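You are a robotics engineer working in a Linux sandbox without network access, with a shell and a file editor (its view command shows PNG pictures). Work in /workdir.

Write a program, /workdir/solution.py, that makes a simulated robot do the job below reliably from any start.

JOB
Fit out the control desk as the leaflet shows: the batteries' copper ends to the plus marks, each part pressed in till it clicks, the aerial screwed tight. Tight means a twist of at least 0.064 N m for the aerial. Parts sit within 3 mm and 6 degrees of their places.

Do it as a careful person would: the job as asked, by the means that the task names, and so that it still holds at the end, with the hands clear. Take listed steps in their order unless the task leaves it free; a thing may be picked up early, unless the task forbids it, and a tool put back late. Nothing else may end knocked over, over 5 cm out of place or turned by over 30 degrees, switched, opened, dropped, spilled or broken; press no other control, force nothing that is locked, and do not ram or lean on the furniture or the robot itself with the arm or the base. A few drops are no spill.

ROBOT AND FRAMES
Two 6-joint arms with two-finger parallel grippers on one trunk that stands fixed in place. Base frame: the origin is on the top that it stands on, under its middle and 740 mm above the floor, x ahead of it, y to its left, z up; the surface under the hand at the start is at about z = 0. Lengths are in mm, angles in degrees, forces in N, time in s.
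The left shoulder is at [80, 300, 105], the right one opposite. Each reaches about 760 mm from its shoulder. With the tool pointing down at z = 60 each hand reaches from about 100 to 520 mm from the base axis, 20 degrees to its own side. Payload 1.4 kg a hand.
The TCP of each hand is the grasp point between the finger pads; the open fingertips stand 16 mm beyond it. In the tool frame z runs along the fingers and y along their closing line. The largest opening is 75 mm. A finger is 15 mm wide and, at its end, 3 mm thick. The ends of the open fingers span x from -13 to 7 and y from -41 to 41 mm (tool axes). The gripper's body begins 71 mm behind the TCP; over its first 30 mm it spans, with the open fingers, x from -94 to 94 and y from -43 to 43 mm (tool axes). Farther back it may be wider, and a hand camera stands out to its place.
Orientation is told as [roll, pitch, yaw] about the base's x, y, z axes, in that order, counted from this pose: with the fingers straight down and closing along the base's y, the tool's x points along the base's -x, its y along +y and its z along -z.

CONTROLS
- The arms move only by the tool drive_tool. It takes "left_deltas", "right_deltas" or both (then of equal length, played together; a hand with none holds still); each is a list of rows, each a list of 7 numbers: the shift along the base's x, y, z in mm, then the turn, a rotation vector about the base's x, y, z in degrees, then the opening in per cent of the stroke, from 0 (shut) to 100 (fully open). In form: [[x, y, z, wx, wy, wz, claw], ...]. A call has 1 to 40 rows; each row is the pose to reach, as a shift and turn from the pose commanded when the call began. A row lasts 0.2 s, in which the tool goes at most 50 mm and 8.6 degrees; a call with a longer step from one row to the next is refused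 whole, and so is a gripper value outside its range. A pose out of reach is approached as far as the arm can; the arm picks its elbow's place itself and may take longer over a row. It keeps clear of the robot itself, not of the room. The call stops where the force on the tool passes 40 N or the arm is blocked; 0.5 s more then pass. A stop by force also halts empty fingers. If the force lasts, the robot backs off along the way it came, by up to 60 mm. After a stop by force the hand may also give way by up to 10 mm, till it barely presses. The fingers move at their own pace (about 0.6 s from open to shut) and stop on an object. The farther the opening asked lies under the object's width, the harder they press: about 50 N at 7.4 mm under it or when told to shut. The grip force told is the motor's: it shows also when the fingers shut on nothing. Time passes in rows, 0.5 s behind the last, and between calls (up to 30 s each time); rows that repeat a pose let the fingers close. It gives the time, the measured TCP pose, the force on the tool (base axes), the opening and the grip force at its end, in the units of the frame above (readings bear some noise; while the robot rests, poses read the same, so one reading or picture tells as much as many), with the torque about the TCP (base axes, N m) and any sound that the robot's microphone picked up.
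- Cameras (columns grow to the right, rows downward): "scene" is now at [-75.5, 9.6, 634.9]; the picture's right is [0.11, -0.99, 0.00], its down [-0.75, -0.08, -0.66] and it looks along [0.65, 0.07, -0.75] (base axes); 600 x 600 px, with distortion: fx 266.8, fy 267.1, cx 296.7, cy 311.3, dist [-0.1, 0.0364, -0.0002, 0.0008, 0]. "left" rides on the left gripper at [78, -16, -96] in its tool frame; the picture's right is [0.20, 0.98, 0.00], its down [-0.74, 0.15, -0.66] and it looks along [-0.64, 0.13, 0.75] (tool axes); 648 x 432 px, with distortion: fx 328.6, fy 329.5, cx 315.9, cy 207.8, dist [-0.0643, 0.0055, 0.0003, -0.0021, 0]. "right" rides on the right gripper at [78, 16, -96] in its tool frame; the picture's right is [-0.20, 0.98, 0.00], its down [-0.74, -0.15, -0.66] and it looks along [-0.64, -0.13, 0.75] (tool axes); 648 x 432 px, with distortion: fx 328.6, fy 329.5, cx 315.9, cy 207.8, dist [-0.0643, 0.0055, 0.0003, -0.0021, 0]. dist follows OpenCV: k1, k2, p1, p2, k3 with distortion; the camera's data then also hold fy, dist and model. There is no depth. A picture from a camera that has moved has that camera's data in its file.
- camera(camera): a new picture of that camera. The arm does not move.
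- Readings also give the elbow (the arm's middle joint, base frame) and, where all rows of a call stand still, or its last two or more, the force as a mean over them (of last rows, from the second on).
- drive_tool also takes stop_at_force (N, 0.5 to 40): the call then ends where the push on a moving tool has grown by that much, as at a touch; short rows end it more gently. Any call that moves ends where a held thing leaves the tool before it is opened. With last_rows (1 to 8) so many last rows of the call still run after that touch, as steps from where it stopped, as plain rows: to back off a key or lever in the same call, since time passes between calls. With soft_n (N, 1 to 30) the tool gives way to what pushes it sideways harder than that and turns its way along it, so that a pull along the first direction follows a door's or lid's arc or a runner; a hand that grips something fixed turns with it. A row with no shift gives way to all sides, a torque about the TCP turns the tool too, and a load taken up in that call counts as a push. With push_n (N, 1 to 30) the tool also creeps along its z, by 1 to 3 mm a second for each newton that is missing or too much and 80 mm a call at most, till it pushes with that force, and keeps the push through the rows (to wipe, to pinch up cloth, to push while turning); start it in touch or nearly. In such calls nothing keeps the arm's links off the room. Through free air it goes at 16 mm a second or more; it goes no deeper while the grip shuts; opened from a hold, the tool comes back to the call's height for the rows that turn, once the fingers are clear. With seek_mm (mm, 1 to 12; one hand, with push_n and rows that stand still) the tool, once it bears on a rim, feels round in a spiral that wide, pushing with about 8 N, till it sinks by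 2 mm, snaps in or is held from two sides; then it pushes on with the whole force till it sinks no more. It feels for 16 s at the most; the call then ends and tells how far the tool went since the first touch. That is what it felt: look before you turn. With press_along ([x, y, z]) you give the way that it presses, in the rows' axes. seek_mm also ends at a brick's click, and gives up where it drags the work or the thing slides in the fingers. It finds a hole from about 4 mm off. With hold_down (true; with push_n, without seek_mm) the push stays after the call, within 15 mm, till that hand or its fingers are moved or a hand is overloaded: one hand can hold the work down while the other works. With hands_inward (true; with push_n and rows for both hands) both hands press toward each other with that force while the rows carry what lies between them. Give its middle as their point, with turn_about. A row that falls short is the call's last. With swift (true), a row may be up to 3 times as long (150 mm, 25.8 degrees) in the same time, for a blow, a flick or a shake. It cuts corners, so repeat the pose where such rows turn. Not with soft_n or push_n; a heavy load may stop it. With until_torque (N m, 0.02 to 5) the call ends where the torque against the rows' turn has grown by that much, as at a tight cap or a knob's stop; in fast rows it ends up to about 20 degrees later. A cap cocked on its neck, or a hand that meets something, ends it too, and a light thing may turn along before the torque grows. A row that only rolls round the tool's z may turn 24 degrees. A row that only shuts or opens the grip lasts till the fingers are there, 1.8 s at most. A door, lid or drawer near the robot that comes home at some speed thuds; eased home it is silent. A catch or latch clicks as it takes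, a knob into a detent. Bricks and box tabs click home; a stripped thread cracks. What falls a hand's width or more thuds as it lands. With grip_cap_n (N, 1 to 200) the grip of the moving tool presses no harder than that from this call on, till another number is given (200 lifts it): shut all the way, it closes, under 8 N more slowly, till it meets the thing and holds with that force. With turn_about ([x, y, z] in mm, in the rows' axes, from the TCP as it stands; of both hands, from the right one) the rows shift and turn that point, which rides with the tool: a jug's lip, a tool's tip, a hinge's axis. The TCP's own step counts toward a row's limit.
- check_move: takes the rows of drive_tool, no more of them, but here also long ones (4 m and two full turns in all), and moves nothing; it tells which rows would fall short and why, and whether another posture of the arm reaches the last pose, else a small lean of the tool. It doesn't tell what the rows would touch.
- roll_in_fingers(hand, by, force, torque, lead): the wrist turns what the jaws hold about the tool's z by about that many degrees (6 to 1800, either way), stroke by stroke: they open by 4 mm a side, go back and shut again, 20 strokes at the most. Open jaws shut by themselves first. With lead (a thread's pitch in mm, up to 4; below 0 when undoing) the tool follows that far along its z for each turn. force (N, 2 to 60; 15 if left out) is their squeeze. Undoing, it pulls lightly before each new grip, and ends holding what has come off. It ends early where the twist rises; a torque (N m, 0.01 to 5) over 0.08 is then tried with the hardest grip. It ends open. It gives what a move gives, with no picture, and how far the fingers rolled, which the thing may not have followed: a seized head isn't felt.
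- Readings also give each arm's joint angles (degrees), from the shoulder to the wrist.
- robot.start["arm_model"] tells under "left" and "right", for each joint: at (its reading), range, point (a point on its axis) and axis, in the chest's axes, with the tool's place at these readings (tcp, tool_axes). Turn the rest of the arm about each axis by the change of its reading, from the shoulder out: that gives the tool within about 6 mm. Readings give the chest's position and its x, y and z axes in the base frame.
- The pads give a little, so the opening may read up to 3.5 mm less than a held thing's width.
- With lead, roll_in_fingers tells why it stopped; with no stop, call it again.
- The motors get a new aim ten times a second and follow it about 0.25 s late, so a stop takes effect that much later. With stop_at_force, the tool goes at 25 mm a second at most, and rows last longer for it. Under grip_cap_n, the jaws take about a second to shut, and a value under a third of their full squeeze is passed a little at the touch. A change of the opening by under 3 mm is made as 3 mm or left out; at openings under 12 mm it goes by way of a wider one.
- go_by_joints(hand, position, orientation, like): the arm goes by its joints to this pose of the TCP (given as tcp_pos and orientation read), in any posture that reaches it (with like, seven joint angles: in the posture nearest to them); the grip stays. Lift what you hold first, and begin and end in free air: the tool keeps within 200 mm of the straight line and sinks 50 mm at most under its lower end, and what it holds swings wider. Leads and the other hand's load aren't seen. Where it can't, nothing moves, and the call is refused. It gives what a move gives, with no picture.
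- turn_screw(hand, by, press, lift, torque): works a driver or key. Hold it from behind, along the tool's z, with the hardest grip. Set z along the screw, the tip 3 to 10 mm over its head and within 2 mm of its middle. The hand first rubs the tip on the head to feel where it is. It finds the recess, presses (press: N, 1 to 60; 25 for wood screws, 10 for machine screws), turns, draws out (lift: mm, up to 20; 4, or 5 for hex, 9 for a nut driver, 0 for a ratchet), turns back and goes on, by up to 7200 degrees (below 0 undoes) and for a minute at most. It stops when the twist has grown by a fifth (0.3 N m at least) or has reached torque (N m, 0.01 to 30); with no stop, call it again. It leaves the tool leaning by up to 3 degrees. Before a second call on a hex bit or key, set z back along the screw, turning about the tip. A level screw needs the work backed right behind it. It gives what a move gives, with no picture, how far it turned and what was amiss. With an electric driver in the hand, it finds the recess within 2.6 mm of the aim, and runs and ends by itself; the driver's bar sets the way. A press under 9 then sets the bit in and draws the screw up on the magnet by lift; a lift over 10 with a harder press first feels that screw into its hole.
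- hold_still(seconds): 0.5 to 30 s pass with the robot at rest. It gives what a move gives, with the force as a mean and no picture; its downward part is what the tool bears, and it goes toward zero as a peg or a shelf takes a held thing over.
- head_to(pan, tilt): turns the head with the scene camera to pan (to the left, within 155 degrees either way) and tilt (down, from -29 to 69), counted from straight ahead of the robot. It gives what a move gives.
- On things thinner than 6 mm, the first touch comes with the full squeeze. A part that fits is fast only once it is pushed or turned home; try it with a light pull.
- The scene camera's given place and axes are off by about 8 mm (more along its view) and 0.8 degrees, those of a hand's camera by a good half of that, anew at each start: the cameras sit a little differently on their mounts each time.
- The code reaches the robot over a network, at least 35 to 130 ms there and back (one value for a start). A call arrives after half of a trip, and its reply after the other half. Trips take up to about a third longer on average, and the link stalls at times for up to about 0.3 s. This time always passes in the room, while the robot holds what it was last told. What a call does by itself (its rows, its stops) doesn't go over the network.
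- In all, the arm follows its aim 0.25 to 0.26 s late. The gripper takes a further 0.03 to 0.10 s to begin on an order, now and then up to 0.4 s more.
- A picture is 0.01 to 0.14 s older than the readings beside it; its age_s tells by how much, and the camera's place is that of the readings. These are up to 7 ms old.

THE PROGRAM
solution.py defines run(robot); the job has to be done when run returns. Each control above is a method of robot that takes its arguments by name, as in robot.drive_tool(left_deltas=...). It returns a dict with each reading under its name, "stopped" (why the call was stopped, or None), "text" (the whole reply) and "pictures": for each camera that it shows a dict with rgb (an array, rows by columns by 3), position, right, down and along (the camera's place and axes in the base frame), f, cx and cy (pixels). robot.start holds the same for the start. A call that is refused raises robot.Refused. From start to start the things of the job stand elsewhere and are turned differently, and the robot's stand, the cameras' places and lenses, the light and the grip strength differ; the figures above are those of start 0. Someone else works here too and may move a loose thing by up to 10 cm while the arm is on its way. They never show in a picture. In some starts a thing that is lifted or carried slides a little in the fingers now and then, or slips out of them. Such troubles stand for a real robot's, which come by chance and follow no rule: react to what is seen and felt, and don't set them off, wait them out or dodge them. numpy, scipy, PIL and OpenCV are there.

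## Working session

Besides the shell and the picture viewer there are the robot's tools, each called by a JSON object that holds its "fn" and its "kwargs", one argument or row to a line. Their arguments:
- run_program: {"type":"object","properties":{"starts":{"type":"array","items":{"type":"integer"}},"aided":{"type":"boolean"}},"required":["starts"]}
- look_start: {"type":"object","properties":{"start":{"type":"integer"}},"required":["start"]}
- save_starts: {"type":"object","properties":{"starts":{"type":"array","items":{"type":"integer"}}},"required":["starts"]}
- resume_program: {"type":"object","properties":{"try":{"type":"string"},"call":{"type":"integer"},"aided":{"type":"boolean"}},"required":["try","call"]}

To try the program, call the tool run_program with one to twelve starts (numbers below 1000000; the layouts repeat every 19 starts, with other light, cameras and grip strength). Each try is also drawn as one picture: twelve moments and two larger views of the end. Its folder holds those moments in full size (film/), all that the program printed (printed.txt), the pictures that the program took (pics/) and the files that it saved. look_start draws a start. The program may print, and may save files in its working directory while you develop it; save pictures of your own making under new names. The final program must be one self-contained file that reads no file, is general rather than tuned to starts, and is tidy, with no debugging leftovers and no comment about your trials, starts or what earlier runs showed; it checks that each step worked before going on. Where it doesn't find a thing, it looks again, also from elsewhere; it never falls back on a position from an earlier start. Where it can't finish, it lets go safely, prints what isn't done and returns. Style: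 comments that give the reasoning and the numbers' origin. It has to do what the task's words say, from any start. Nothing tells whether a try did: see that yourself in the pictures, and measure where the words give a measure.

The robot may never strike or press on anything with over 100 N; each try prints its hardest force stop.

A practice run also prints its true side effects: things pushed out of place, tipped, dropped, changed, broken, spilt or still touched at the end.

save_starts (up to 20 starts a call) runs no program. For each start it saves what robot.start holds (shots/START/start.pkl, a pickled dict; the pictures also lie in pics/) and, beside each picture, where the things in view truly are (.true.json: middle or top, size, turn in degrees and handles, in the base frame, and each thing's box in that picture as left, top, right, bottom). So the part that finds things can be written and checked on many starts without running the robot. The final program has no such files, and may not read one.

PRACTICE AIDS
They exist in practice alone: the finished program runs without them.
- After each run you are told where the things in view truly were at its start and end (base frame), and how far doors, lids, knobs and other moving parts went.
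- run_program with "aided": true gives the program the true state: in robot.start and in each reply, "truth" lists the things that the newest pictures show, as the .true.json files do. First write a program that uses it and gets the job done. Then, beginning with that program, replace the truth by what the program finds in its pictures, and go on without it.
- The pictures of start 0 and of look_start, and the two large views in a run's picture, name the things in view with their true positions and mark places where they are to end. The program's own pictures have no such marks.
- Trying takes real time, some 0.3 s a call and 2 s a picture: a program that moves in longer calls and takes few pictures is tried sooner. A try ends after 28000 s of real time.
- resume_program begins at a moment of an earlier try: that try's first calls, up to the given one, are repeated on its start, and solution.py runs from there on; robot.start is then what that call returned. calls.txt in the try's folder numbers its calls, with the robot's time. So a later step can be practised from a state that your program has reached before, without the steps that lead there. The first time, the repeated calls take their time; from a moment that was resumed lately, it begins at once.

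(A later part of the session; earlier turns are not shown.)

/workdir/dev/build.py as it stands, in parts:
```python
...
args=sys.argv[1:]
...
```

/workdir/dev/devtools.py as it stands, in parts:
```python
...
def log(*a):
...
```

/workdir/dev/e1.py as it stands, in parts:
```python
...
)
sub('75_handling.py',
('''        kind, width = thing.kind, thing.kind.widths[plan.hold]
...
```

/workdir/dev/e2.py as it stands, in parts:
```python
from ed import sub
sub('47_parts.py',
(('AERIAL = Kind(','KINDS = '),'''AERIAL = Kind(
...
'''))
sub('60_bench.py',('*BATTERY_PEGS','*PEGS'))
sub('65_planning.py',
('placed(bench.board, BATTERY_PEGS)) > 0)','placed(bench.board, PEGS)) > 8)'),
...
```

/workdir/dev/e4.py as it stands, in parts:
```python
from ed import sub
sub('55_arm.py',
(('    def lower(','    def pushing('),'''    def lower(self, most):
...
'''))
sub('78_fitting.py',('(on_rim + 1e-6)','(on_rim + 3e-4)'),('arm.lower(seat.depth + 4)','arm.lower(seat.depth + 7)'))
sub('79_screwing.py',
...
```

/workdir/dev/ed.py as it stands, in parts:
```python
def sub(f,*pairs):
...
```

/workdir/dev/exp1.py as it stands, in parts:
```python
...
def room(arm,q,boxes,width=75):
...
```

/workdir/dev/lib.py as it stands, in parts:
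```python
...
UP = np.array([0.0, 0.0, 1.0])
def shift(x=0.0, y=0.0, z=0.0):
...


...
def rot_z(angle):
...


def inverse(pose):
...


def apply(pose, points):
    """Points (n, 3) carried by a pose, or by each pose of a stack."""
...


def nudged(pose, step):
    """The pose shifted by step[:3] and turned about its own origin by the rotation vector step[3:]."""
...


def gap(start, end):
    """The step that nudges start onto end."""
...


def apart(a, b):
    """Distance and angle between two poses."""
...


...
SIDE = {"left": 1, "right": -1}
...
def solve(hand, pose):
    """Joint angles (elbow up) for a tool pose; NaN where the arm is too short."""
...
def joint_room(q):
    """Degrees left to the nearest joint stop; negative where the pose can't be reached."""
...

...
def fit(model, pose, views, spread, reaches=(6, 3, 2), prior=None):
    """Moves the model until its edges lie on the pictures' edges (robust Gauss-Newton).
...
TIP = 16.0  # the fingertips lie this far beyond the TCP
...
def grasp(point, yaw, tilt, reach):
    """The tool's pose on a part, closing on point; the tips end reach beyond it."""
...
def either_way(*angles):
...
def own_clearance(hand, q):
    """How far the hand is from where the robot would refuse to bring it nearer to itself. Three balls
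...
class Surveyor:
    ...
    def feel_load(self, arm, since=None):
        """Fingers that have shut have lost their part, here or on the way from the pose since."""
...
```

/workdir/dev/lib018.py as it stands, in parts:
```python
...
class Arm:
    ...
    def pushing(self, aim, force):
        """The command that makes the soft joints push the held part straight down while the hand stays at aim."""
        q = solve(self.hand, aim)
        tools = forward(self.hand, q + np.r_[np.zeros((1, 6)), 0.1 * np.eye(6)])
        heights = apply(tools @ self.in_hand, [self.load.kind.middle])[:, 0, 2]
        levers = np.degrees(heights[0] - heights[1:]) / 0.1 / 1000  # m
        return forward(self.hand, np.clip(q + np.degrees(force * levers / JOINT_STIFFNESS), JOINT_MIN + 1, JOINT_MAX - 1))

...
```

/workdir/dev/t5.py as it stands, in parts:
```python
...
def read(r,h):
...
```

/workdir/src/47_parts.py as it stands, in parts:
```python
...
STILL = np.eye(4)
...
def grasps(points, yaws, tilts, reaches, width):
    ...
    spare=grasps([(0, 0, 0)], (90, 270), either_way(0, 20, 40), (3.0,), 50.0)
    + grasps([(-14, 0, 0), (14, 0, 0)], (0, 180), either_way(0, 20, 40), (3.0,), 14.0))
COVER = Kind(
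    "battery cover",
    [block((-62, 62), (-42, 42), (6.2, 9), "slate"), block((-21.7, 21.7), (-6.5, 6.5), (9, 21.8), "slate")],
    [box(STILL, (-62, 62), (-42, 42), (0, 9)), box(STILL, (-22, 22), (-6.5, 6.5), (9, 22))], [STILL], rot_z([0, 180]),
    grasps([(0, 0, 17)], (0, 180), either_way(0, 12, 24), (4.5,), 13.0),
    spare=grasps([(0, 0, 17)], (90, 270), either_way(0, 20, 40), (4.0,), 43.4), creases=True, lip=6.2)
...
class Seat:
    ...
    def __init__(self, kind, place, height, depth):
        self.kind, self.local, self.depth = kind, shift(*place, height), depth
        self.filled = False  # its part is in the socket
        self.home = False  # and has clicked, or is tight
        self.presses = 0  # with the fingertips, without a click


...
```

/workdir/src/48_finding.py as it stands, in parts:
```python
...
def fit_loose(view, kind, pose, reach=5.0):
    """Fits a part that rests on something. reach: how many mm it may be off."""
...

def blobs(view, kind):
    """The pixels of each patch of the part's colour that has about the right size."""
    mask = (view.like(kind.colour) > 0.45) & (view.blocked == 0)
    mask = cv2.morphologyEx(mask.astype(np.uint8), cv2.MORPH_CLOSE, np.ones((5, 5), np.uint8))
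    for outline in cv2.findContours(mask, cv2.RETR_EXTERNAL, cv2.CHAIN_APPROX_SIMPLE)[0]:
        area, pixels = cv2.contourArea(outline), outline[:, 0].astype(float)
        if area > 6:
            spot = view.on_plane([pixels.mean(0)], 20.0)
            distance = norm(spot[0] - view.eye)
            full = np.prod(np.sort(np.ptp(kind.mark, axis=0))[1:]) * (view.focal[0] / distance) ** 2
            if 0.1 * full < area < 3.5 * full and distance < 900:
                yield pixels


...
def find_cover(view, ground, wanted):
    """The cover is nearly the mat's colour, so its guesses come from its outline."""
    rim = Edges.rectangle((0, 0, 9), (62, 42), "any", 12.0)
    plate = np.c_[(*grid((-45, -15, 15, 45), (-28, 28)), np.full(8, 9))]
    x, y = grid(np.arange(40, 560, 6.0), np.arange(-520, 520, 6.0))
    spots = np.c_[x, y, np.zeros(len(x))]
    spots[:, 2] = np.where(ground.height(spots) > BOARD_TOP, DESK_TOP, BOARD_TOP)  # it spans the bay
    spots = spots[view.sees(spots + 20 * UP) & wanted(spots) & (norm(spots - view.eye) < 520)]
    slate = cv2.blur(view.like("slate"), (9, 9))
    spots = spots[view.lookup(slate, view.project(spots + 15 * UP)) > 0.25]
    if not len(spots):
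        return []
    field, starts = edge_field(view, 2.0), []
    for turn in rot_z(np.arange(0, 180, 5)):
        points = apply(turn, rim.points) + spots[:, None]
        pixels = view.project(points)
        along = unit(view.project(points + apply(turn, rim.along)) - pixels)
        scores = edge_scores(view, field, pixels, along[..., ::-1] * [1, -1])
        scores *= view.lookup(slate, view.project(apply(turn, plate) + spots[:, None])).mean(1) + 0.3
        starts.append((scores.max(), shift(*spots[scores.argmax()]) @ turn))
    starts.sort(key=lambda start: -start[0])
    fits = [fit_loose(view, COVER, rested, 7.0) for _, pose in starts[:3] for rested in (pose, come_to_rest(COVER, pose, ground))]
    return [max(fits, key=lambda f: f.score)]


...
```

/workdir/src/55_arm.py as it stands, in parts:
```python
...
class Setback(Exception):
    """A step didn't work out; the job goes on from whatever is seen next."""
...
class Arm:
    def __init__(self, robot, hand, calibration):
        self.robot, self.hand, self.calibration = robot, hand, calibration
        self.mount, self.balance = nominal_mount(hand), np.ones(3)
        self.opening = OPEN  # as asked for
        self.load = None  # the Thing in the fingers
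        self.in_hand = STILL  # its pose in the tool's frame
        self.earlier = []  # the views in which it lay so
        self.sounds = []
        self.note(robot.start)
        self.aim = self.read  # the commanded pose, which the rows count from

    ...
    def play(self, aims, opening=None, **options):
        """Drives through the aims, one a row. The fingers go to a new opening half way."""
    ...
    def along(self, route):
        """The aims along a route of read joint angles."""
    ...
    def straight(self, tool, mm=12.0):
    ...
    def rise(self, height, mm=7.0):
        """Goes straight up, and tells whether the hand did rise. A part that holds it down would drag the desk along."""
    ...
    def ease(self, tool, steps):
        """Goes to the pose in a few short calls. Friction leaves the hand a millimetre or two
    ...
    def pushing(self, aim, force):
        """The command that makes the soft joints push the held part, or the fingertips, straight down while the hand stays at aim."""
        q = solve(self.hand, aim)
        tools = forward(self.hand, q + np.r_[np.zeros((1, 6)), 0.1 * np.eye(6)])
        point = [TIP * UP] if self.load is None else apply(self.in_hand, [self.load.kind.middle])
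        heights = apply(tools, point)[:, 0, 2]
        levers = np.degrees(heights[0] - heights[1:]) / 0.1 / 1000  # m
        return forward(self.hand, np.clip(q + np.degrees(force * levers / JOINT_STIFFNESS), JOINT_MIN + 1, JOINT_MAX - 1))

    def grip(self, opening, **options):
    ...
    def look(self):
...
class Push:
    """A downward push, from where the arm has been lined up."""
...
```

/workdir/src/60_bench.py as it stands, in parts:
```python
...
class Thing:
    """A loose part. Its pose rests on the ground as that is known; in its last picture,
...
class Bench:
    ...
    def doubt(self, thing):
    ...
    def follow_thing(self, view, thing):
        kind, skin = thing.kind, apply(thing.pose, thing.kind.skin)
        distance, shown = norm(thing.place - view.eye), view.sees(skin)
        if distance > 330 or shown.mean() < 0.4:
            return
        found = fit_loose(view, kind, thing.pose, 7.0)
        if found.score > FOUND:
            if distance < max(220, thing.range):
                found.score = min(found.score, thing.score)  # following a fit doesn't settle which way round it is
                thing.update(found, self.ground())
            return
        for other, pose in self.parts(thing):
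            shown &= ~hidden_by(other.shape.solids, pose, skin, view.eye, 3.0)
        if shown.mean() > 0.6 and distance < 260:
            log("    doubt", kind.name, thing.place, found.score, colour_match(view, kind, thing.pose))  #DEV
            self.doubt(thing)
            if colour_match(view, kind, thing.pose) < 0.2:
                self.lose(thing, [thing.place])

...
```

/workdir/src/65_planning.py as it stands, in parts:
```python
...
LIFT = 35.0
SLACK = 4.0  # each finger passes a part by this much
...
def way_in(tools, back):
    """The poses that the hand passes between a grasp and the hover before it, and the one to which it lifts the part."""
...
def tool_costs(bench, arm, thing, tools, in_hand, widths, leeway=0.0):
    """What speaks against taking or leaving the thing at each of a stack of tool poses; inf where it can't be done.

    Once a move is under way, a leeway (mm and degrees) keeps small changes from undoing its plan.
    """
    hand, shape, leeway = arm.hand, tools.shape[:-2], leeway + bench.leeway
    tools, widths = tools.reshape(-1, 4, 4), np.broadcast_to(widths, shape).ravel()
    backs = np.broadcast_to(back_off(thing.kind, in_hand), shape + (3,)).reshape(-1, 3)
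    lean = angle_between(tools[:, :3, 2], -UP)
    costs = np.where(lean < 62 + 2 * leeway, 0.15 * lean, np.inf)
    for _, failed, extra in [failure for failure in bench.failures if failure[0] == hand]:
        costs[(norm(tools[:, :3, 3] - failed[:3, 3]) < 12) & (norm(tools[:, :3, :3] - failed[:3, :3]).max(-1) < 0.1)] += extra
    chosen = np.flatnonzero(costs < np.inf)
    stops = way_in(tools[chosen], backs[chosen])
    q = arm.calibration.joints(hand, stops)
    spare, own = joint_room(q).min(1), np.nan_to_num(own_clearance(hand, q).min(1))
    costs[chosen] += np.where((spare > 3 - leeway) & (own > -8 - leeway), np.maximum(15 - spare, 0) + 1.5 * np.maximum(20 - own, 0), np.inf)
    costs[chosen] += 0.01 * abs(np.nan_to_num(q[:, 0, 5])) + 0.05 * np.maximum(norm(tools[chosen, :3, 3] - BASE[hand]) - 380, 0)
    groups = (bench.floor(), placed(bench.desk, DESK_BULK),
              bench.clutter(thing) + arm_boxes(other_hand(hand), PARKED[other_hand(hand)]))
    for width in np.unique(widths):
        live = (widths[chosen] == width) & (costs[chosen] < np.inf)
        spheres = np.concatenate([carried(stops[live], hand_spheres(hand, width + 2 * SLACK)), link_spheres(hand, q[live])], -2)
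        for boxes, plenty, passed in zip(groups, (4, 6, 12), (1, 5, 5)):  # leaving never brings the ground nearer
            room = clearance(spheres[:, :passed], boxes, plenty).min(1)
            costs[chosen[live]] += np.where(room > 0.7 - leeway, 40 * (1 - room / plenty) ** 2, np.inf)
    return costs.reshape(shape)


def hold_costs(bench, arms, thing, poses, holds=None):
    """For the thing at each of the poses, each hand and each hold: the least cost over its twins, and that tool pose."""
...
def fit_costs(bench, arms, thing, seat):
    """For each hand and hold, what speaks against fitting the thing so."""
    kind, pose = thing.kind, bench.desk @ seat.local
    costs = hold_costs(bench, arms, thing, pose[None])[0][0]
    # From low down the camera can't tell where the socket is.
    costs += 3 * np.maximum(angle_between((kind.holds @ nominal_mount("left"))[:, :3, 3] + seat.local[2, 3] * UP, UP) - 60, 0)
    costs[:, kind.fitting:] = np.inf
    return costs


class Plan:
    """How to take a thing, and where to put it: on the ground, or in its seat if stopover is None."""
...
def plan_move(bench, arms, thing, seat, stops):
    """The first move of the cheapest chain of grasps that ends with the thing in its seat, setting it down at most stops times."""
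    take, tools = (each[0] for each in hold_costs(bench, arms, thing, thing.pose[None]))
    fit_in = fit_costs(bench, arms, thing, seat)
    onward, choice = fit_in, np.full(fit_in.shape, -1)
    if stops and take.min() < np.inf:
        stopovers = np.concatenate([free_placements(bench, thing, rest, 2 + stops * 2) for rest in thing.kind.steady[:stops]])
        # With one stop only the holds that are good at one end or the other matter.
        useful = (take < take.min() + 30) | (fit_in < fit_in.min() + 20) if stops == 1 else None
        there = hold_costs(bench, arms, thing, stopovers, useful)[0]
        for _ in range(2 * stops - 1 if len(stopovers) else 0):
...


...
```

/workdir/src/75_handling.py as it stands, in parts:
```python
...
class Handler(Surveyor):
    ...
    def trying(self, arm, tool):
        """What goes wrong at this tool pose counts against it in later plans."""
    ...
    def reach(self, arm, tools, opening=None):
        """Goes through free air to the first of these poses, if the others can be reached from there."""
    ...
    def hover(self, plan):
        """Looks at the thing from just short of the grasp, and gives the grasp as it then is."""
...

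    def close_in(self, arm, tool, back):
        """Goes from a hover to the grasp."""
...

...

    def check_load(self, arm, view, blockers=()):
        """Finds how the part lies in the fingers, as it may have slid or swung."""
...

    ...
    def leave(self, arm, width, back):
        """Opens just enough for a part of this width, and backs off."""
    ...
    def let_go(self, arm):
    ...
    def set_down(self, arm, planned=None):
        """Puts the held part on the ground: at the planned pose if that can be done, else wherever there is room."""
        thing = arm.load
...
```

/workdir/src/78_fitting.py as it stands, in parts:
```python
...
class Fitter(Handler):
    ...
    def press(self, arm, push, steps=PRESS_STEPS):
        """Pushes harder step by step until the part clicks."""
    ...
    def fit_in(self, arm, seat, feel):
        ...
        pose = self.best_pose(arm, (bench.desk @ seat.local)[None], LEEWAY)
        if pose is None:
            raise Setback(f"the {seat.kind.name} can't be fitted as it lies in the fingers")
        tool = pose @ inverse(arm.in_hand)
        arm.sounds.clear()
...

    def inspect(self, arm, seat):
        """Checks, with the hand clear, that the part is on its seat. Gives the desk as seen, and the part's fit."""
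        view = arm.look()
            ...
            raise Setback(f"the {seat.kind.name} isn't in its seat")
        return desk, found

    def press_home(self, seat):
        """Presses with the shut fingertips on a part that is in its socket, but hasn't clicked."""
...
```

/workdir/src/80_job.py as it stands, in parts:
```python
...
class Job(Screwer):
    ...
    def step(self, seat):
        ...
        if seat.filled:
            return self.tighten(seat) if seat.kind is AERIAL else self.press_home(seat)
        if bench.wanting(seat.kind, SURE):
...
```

View /workdir/v/a.png

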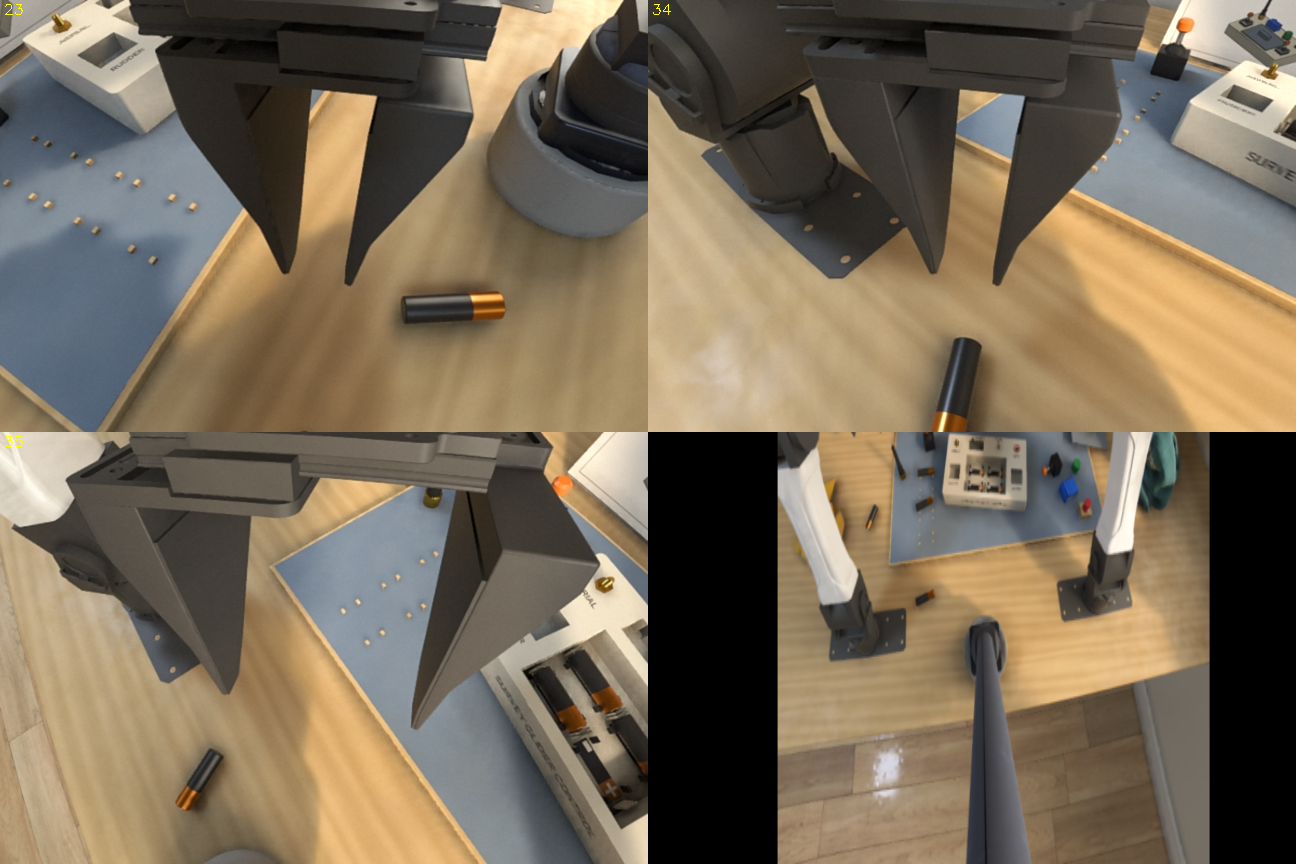

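```bash
cd /workdir; python3 dev/t49.py "arming plug" | cut -c1-420
```

```text
016_19 ||r7 | 1.9 -0.3 12.4 c0.0 | 2.1 1.7 11.2 c0.02 | 2.6 1.7 10.3 c0.04 | 1.5 0.9 5.3 c1.0 | SNAP
016_20 ||r2 | -0.7 -1.6 8. c0.94 | SNAP
016_22 ||r1 | -2. 6. 8.7 c0.0 | -1.3 4.5 5.6 c0.0 | -2.1 5.9 8.6 c0.0 | -0.3 -1.2 13.7 c0.0 | -0.6 -4.1 13.7 c0.0 | -0.3 0.3 12.3 c0.34 | SNAP
016_23 ||r0 | -0.4 1.3 13.9 c0.08 | -0.6 -0.6 13.8 c0.0 | 0.9 -1.3 13.6 c0.0 | 0.9 0.6 13.9 c0.0 | -1.6 -0.8 14. c0.0 | -1. 0.2 13.9 c0.0 | 0.9 -0.2 13.7 c0.0 | !the arming plug doesn't click ho | ||r0 | -0.6 1. 11.4 c0.36 | SNAP
016_27 ||r2 | -0.5 1.1 14.8 c0.0 | -0.5 -1. 10.4 c1.0 | SNAP
016_31 ||r2 | -1.2 1.3 15. c0.0 | -1.6 -1.6 7.8 c1.0 | SNAP
018_40 ||r18 | ||l8 | -0.9 -0.6 6.7 c0.96 | SNAP
018_43 ||r21 | ||l8 | 1.7 3.3 8.1 c0.03 | -2. -2. 16.1 c0.0 | 1.8 3.6 10.4 c0.02 | SNAP
018_44 ||r12 | ||r8 | 2.2 -4.2 12.4 c0.0 | 1.3 -7.8 18.4 c0.0 | 3. -1.2 14.3 c0.01 | SNAP | -1.5 8.8 2.7 c0.0
018_45 ||r17 | ||r7 | 0.2 -0.1 8. c0.96 | SNAP
018_47 ||r11 | ||r7 | 0.9 1.3 11.9 c0.03 | 2.4 1.6 5.3 c0.93 | !the arm can't push there | ||r7 | 1.1 0.1 10.1 c0.67 | !the arm can't push there | ||r7 | 0. 2.5 12.9 c0.0 | 2.6 0.9 5.1 c0.89 | !the arm can't push there | ||r7 | 0.7 -0.1 5.4 c0.95 | SNAP | -1. -1.9 -0.3 c0.93
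018_48 ||r21 | ||r8 | 0.2 -1. 8.3 c0.88 | SNAP
018_49 ||l22 | ||l8 | -1.6 -8.2 9.7 c0.0 | -1.7 -8.8 7.2 c0.0 | -1.7 -9.1 7.4 c0.0 | -1.8 -9.1 7.1 c0.0 | -1.7 -9.2 7.2 c0.0 | -1.7 -8.9 7.2 c0.0 | 1.5 10.1 15.7 c0.0 | !the arming plug doesn't click ho | ||l8 | 0.3 -1.7 14.9 c0.0 | 0.6 4.6 9.2 c0.0 | !the arming plug can't be fitted  | ||l8 | -0.2 0. 7.7 c0.96 | SNAP
018_51 ||r0 | -0.2 3.3 4.9 c0.47 | SNAP
018_53 ||r22 | ||r8 | 2. -4.1 10.4 c0.0 | 1.6 -9.1 16.3 c0.0 | 0.3 1.5 11.9 c0.16 | !the arming plug isn't seen in th | ||r11 | ||r8 | -0.1 1.1 16.5 c0.0 | 0.1 -0.8 10.6 c0.94 | SNAP
018_54 ||l2 | 0.9 0.5 13.8 c0.0 | -0.8 -0.1 6.1 c0.98 | SNAP
018_55 ||r2 | 0.6 -0.7 9.3 c0.76 | SNAP
018_56 ||r7 | -0.4 -0. 5.5 c0.96 | 0.4 0.8 3.7 c0.95 | SNAP
019_57 ||r7 | 2.4 0.3 8.6 c0.82
019_60 ||r1 | -0.4 -0.2 10. c0.76 | SNAP
019_63 ||r12 | ||r8 | 0.3 0.1 14.2 c0.11 | 0.2 0.4 14.7 c0.0 | 0.2 0.7 15.3 c0.0 | 0.3 -2.5 19.1 c0.0 | 0.3 0.7 14.8 c0.0 | 0.3 -1.7 19.2 c0.0 | 0.4 0.5 12.8 c0.2 | !the arming plug doesn't go into  | ||r8 | -0.1 0.7 12.4 c0.22 | -0.1 0.7 12.3 c0.0 | 0.1 -0. 15.2 c0.0 | 0. 0.5 9.2 c0.88
019_65 ||r4 | 0.2 0.7 9.9 c0.76
019_67 ||r8 | !the fingers met something on the | ||r8 | 0.7 0.4 11.2 c0.43 | 0.7 0.4 12.2 c0.01 | 0.6 0.4 12.5 c0.0 | 0.7 0.2 13. c0.0 | 0.5 0.4 13.2 c0.0 | 0.5 0.4 13.2 c0.0 | 0.5 0.1 12.5 c0.0 | !the arming plug doesn't go into  | !no arming plug is found that can | ||r8 | !the arm can't get that close to  | ||r22 | !the arm can't get that close to  | ||l22 | ||r8 | -0.1 0.4 12.1 c0.36 | 0.1 -0.1 13.9 c0.02 | 0.2 
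019_68 ||r22 | ||l8 | 0.6 0.1 12.1 c0.37 | !the arming plug sticks in its so | ||l11 | ||l8 | 0.2 -0.9 16.6 c0.0 | 0.4 0.7 16.6 c0.0 | 0.1 1.5 17. c0.0 | 0.2 0.9 17.3 c0.0 | 0.1 0.6 17.1 c0.0 | -0.8 0.9 17.1 c0.0 | 2.5 2.2 17. c0.0 | !the arming plug doesn't go into  | ||l8 | -0. -0.3 14. c0.1 | 0.1 -0.5 10.3 c0.87 | !the arming plug sticks in its so | ||l11 | ||l7 | 1.3 -1. 5.3 c0.94
019_71 ||r1 | 0.8 0. 13.6 c0.09 | 0.8 -0. 13.2 c0.0 | -0.5 -0.6 10.2 c0.97
019_74 ||r2 | -0.2 -0.6 7.6 c0.95 | SNAP
019_75 ||r21 | ||r8 | -0.7 0.9 8.6 c0.87
```

```bash
cd /workdir/dev; cat > /tmp/a.py <<'E'
from data import *
for P0 in [(22,107,7),(14,111,7),(38,125,7)]:
  pose=shift(*P0)@rot_z(-154)
  out=[]
  for off in (0,14,-14,19,-19):
    for yaw in (0,180):
      for tilt in either_way(0,20,40,55):
        tool=pose@grasp((off,0,0),yaw,tilt,3.0)
        for hand in SIDE:
            q=solve(hand,tool)
            if np.isfinite(q).all() and joint_room(q)>0: out.append((round(float(own_clearance(hand,q)),0),hand,off,yaw,tilt,round(float(joint_room(q))),tool[:3,3].round().tolist()))
  print(P0);[print('  ',o) for o in sorted(out,reverse=True)[:6]]
E
python3 /tmp/a.py 2>&1 || PYTHONPATH=. python3 /tmp/a.py
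```

```text
Traceback (most recent call last):
  File "/tmp/a.py", line 1, in <module>
    from data import *
ModuleNotFoundError: No module named 'data'Traceback (most recent call last):
  File "/tmp/a.py", line 1, in <module>
    from data import *
  File "/workdir/dev/data.py", line 3, in <module>
    from lib import *
  File "/workdir/dev/lib.py", line 6, in <module>
    import cv2
ModuleNotFoundError: No module named 'cv2'
```

```bash
cd /workdir/dev; echo $PYTHONPATH; PYTHONPATH=.:$PYTHONPATH python3 /tmp/a.py
```

```text
(22, 107, 7)
   (-7.0, 'left', -19, 180, 40, 22, [46.0, 119.0, 18.0])
   (-8.0, 'left', -19, 180, 55, 25, [48.0, 120.0, 15.0])
   (-9.0, 'right', -19, 180, 20, 7, [42.0, 117.0, 20.0])
   (-9.0, 'left', -19, 180, 20, 24, [42.0, 117.0, 20.0])
   (-11.0, 'left', -14, 180, 55, 24, [44.0, 118.0, 15.0])
   (-12.0, 'right', -19, 180, 0, 23, [38.0, 115.0, 20.0])
(14, 111, 7)
   (-15.0, 'left', -19, 180, 40, 21, [38.0, 123.0, 18.0])
   (-17.0, 'right', -19, 180, 20, 7, [34.0, 121.0, 20.0])
   (-17.0, 'left', -19, 180, 55, 23, [40.0, 124.0, 15.0])
   (-17.0, 'left', -19, 180, 20, 23, [34.0, 121.0, 20.0])
   (-19.0, 'left', -14, 180, 55, 22, [36.0, 122.0, 15.0])
   (-20.0, 'right', -19, 180, 0, 22, [30.0, 119.0, 20.0])
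(38, 125, 7)
   (7.0, 'right', -19, 180, 20, 0, [58.0, 135.0, 20.0])
   (4.0, 'right', -19, 180, 0, 20, [54.0, 133.0, 20.0])
   (3.0, 'left', -19, 180, 0, 15, [54.0, 133.0, 20.0])
   (2.0, 'right', -14, 180, 20, 2, [54.0, 133.0, 20.0])
   (-0.0, 'right', -19, 180, -20, 33, [50.0, 131.0, 19.0])
   (-1.0, 'right', -14, 180, 0, 20, [50.0, 131.0, 20.0])
```

```bash
cd /workdir/dev; cat ed.py; cat > /tmp/e.py <<'E'
from ed import sub
sub('47_parts.py',
 ("grasps([(-14, 0, 0), (14, 0, 0)], (0, 180)", "grasps([(-18, 0, 0), (18, 0, 0)], (0, 180)"),
 ("        self.presses = 0  # with the fingertips, without a click\n", "        self.presses = 0  # how often it has been gripped and pressed anew\n"))
sub('48_finding.py',
 ('''def blobs(view, kind):''', '''def fit_again(view, kind, pose):
    """Fits a part that lies within some millimetres of this pose."""
    found = fit_loose(view, kind, pose, 7.0)
    if kind is COVER and found.score > 0.3:  # it has no colour to go by, and its long sides still fit when it is off lengthwise
        return max((fit_loose(view, kind, found.pose @ shift(x), 5.0) for x in either_way(0, 6, 12, 18)), key=lambda each: each.score)
    return found


def blobs(view, kind):'''),
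 ("fits = [fit_loose(view, COVER, rested, 7.0) for", "fits = [fit_again(view, COVER, rested) for"))
sub('60_bench.py', ("found = fit_loose(view, kind, thing.pose, 7.0)", "found = fit_again(view, kind, thing.pose)"))
sub('65_planning.py',
 ('''    costs[chosen] += np.where((spare > 3 - leeway) & (own > -8 - leeway), np.maximum(15 - spare, 0) + 1.5 * np.maximum(20 - own, 0), np.inf)
''', '''    possible = (spare > 3 - leeway) & (own > -8 - leeway - 3 * bench.leeway)  # near its own body the robot has the last word
    costs[chosen] += np.where(possible, np.maximum(15 - spare, 0) + 1.5 * np.maximum(20 - own, 0), np.inf)
'''),
 ('''    """For each hand and hold, what speaks against fitting the thing so."""
    kind, pose = thing.kind, bench.desk @ seat.local
    costs = hold_costs(bench, arms, thing, pose[None])[0][0]
''', '''    """For each hand and hold, what speaks against fitting the thing so, and the tool's pose."""
    kind = thing.kind
    costs, tools = (each[0] for each in hold_costs(bench, arms, thing, (bench.desk @ seat.local)[None]))
'''),
 ('''    costs[:, kind.fitting:] = np.inf
    return costs
''', '''    costs[:, kind.fitting:] = np.inf
    return costs, tools
'''),
 ("fit_in = fit_costs(bench, arms, thing, seat)\n", "fit_in = fit_costs(bench, arms, thing, seat)[0]\n"))
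sub('55_arm.py',
 ('''        self.earlier = []  # the views in which it lay so
''', '''        self.earlier = []  # the views in which it lay so
        self.taken_at = STILL  # the tool's pose when it took hold
'''),
 ('''push the held part, or the fingertips, straight down''', '''push the held part straight down'''),
 ('''        point = [TIP * UP] if self.load is None else apply(self.in_hand, [self.load.kind.middle])
        heights = apply(tools, point)[:, 0, 2]
''', '''        heights = apply(tools @ self.in_hand, [self.load.kind.middle])[:, 0, 2]
'''))
sub('75_handling.py',
 (('    def close_in(self, arm, tool, back):', '    def check_load('), '''    def take_hold(self, plan, tool):
        """Goes from the hover to this pose and shuts the fingers on the part."""
        arm = plan.arm
        arm.straight(tool @ shift(*plan.back))
        arm.straight(tool @ shift(*0.55 * plan.back))
        arm.ease(tool, 3)
        if apart(arm.tool, tool)[0] > 4.5:
            arm.straight(tool @ shift(*plan.back))
            raise Setback("the fingers met something on their way")
        arm.grip(0)
        if abs(arm.width - plan.width + 1.5) > 4:  # the pads give by up to 3.5 mm
            self.leave(arm, max(arm.width, plan.width), plan.back)
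            raise Setback(f"the fingers missed the {plan.thing.kind.name}")
        # The pads centre the part and square it, so only a miss along them or about their closing line lasts.
        miss = gap(plan.in_hand, inverse(arm.tool) @ tool @ plan.in_hand)
        arm.load, arm.in_hand = plan.thing, nudged(plan.in_hand, miss * [1, 0, 1, 0, 1, 0])
        arm.earlier, arm.taken_at = [], arm.tool

    def take(self, plan):
        arm, thing = plan.arm, plan.thing
        with self.trying(arm, plan.tool):
            tool = self.hover(plan)
            self.bench.doubt(thing)  # till it is seen in the fingers
            self.take_hold(plan, shift(z=thing.rise) @ tool)
            if not arm.rise(LIFT):
                self.feel_load(arm)
                self.let_go(arm)
                raise Setback(f"the {thing.kind.name} sticks fast")
            self.check_load(arm, arm.look())

'''),
 ('''        """Puts the held part on the ground: at the planned pose if that can be done, else wherever there is room."""''',
  '''        """Puts the held part on the ground: as planned if that can be done, else where there is room, or back where it lay."""'''),
 ('''        if pose is None:
            raise Setback(f"there is nowhere to set the {thing.kind.name} down")
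''', '''        if pose is None:
            pose = arm.taken_at @ arm.in_hand
'''))
sub('78_fitting.py',
 (('    def press_home(self, seat):', None), '''    def press_again(self, seat):
        """Grips a part that is in its socket but hasn't clicked, and presses it once more.

        It isn't pulled out, as the desk would come along.
        """
        bench, name = self.bench, seat.kind.name
        costs, tools = fit_costs(bench, self.arms, seat, seat)
        side, hold = np.unravel_index(costs.argmin(), costs.shape)
        if costs.min() == np.inf:
            bench.failures.clear()
            raise Setback(f"neither hand can get at the {name}")
        arm = self.arms[side]
        plan = Plan(costs.min(), Thing(seat.kind), arm, hold, tools[side, hold])
        log("PRESS", name, arm.hand, hold, costs.min())  #DEV
        with self.trying(arm, plan.tool):
            self.reach(arm, way_in(plan.tool, plan.back)[[3, 0]], plan.width + 2 * SLACK)
            desk, high = self.inspect(arm, seat)
            arm.sounds.clear()
            self.take_hold(plan, shift(z=np.clip(high, 0, seat.depth)) @ desk @ inverse(bench.desk) @ plan.tool)
            try:
                arm.play([arm.read])  # the part has drawn the hand to its middle
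                self.press(arm, Push(arm))
            finally:
                seat.home = arm.clicked
                self.let_go(arm)
            seat.presses += 1
            if self.inspect(arm, seat)[1] < 1.5 and not seat.home and seat.presses >= 4:
                print(f"No click was heard from the {name}, but it sits as deep as it should.")
                seat.home = True
            if not seat.home:
                raise Setback(f"the {name} doesn't click")
'''),
 ('''Gives the desk as seen, and the part's fit."""''', '''Gives the desk as seen, and how much too high the part sits."""'''),
 ('''        return desk, found
''', '''        return desk, gap(desk @ seat.local, found.pose)[2]
'''))
sub('80_job.py', ("self.press_home(seat)", "self.press_again(seat)"))
E
PYTHONPATH=.:$PYTHONPATH python3 /tmp/e.py; cat ../src/79_screwing.py; grep -n "close_in\|inspect" ../src/*.py
```

```text
def sub(f,*pairs):
    s=open('/workdir/src/'+f).read()
    for a,b in pairs:
        if isinstance(a,tuple):
            i=s.index(a[0]);j=s.index(a[1],i) if a[1] else len(s);s=s[:i]+b+s[j:]
        else:
            assert s.count(a)==1,(f,a,s.count(a));s=s.replace(a,b)
    open('/workdir/src/'+f,'w').write(s)


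# ---------------------------------------------------------------------------
# The aerial: onto its stud, then round and round in strokes of the wrist
# ---------------------------------------------------------------------------

THREAD = 1080.0  # degrees from where the thread takes to where it is tight
THREAD_RISE = 3.0  # mm that the aerial sinks on that way
STROKE = 21  # poses, 8 degrees apart
TWIST = 0.08  # N m; ends a stroke. The stop comes late, so the twist goes on rising till the pads slip
SQUEEZE = 36.0  # N; the pads then slip at 0.15 to 0.26 N m: well over the 0.064 asked for, and the thread bears it
SLEEVE = inverse(AERIAL.holds[0])  # how the aerial lies in the fingers that turn it
SLEEVE_OPEN = AERIAL.widths[0] + 2 * SLACK + 2


class Screwer(Fitter):
    turned = 0.0  # degrees that the aerial has been screwed on

    def put_on(self, arm, seat, local):
        """Slips the held aerial over its stud. Nothing clicks here, so this goes by feel: a first touch
        well to the side gives the height of the stud's top, and over the stud it sinks 5 mm below that."""
        self.turned = 0.0
        desk, error = self.bring_over(arm, seat, local)
        # Along the pads' closing line a touch doesn't swing it in the fingers.
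        aside, top = 3.5 * unit(arm.tool[:3, 1] * [1, 1, 0]), -np.inf
        for _ in range(8):
            push, desk, seen = self.touch(arm, seat, local, desk, aside)
            heights = np.array([arm.tool[2, 3], seen[2]])  # as felt and as seen
            if (top - heights > (3.0, 1.5)).all():
                push.to(0.0)
                return
            error.entered(seen, seat.depth)
            self.lift_off(arm, seat, push, seen)
            aside, top = error.likeliest(), heights
        raise Setback("the aerial doesn't go onto its stud")

    def stroke(self, arm, tools):
        """Takes the aerial at the first of the tool poses and turns it till the last, or till the twist rises.

        Ends open and turned back. Gives how far it turned.
        """
        arm.ease(tools[0], 1)
        aims = arm.reading_for(tools)
        aims[:, :3, 3] += (arm.aim - aims[0])[:3, 3]  # the arm's sag stays made up for
        try:
            arm.grip(0, grip_cap_n=SQUEEZE)
            if not 6 < arm.width < AERIAL.widths[0] + 1.5:  # the rod above the sleeve will do as well
                raise Setback("the fingers missed the aerial")
            start = arm.read
            with suppress(Stopped):
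                # Aiming 2.5 mm low keeps a light push on it, so that the thread takes.
                arm.play(shift(z=-2.5) @ aims[[*range(1, len(aims)), -1]], until_torque=TWIST)
            turned = -gap(start, arm.read)[5]
            log("   stroke", turned, self.turned, "M", arm.moment * 1000, "F", arm.force, "w", arm.width, arm.sounds)  #DEV
            self.turned += turned
        finally:
            arm.grip(SLEEVE_OPEN, grip_cap_n=200)
        arm.play(aims[min(max(round(turned / 8), 0), len(aims) - 1)::-1])
        return turned

    def tighten(self, seat):
        """It is tight once, near the thread's end, the twist has stopped three strokes in a row at their start."""
        bench, back = self.bench, back_off(AERIAL, SLEEVE)
        ways = [turning_room(bench, arm, seat, SLEEVE) for arm in self.arms]
        poses, arm = max(zip(ways, self.arms), key=lambda way: min(len(way[0]), STROKE))
        if len(poses) < 4:
            raise Setback("there is no room to turn the aerial")
        holds = poses[max(len(poses) - STROKE, 0) // 2:][:STROKE] @ inverse(SLEEVE)
        span = 8.0 * (len(holds) - 1)

        def tools(desk):
            return shift(z=THREAD_RISE * max(1 - self.turned / THREAD, 0)) @ desk @ holds

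        self.reach(arm, way_in(tools(bench.desk)[0], back)[[3, 0]], SLEEVE_OPEN)
        desk, stops = self.inspect(arm, seat)[0], 0
        self.close_in(arm, tools(desk)[0], back)
        try:
            for _ in range(int(1.5 * THREAD / span) + 6):
                stops = stops + 1 if self.stroke(arm, tools(desk)) < min(0.75 * span, 50) else 0
                if stops == 3:
                    break
                desk = self.see_desk(arm, arm.look(), desk)
            seat.home = stops == 3 and self.turned > 0.8 * THREAD
        finally:
            arm.straight(arm.tool @ shift(*back), 9.0)
        self.inspect(arm, seat)
        if not seat.home:
            raise Setback("the aerial doesn't come tight as it should")
../src/78_fitting.py:171:        self.inspect(arm, seat)
../src/78_fitting.py:173:    def inspect(self, arm, seat):
../src/78_fitting.py:203:            desk, high = self.inspect(arm, seat)
../src/78_fitting.py:213:            if self.inspect(arm, seat)[1] < 1.5 and not seat.home and seat.presses >= 4:
../src/79_screwing.py:75:        desk, stops = self.inspect(arm, seat)[0], 0
../src/79_screwing.py:76:        self.close_in(arm, tools(desk)[0], back)
../src/79_screwing.py:86:        self.inspect(arm, seat)
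```

```bash
cd /workdir/dev; cat > /tmp/e.py <<'E'
from ed import sub
sub('75_handling.py',
 (('    def take_hold(self, plan, tool):', '        arm.grip(0)\n'), '''    def close_in(self, arm, tool, back):
        """Goes from a hover to the grasp."""
        arm.straight(tool @ shift(*back))
        arm.straight(tool @ shift(*0.55 * back))
        arm.ease(tool, 3)
        if apart(arm.tool, tool)[0] > 4.5:
            arm.straight(tool @ shift(*back))
            raise Setback("the fingers met something on their way")

    def take_hold(self, plan, tool):
        arm = plan.arm
        self.close_in(arm, tool, plan.back)
'''))
E
PYTHONPATH=.:$PYTHONPATH python3 /tmp/e.py; cat build.py; python3 build.py; python3 build.py -; cat > /tmp/chk.py <<'E'
# poor man's pyflakes: undefined globals and unused names
import ast,sys,builtins,collections
src=open(sys.argv[1]).read();tree=ast.parse(src)
loads=collections.Counter(n.id for n in ast.walk(tree) if isinstance(n,ast.Name) and isinstance(n.ctx,ast.Load))
attrs=collections.Counter(n.attr for n in ast.walk(tree) if isinstance(n,ast.Attribute) and isinstance(n.ctx,ast.Load))
stores={n.id for n in ast.walk(tree) if isinstance(n,ast.Name) and not isinstance(n.ctx,ast.Load)}|{n.name for n in ast.walk(tree) if isinstance(n,(ast.FunctionDef,ast.ClassDef))}|{a.arg for n in ast.walk(tree) if isinstance(n,ast.arguments) for a in n.args+n.kwonlyargs+[x for x in (n.vararg,n.kwarg) if x]}|{(a.asname or a.name).split('.')[0] for n in ast.walk(tree) if isinstance(n,(ast.Import,ast.ImportFrom)) for a in n.names}|{n.name for n in ast.walk(tree) if isinstance(n,ast.ExceptHandler) and n.name}
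print('undefined',[n for n in loads if n not in stores and not hasattr(builtins,n)])
print('unused',[n for n in stores if not loads[n] and not attrs[n] and not n.startswith('_')])
sattr={n.attr for n in ast.walk(tree) if isinstance(n,ast.Attribute) and isinstance(n.ctx,ast.Store)}
print('unused attrs',[a for a in sattr if not attrs[a]])
for f in ast.walk(tree):
    if isinstance(f,ast.FunctionDef):
        l={n.id for n in ast.walk(f) if isinstance(n,ast.Name) and isinstance(n.ctx,ast.Load)}
        s={n.id for n in ast.walk(f) if isinstance(n,ast.Name) and isinstance(n.ctx,ast.Store)}|{a.arg for a in f.args.args}
        u=[n for n in s-l if n not in('_','self')]
        if u: print(f.name,u)
print('long lines',[i+1 for i,l in enumerate(src.split('\n')) if len(l)>140])
E
cp /tmp/chk.py chk.py; python3 build.py --final; python3 chk.py ../solution.py; python3 build.py -
```

```text
"""build.py [--final] [extra files]: concatenates src/*.py (+ extras) into solution.py; without args writes dev/lib.py only"""
import sys,glob,re
args=sys.argv[1:]
final='--final' in args
src=''.join(open(f).read() for f in sorted(glob.glob('/workdir/src/*.py')))
open('/workdir/dev/lib.py','w').write(src)
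if final:
    src=''.join(l for l in src.splitlines(True) if '#DEV' not in l)
    open('/workdir/solution.py','w').write(src)
elif args:
    open('/workdir/solution.py','w').write(src+'\n\n'+open('/workdir/dev/devtools.py').read()+''.join('\n\n'+open(f).read() for f in args if f!='-'))
undefined []
unused ['run']
unused attrs ['moment']
arm_boxes ['yaw']
edges ['eye']
edges ['eye']
long lines [955, 2317]
```

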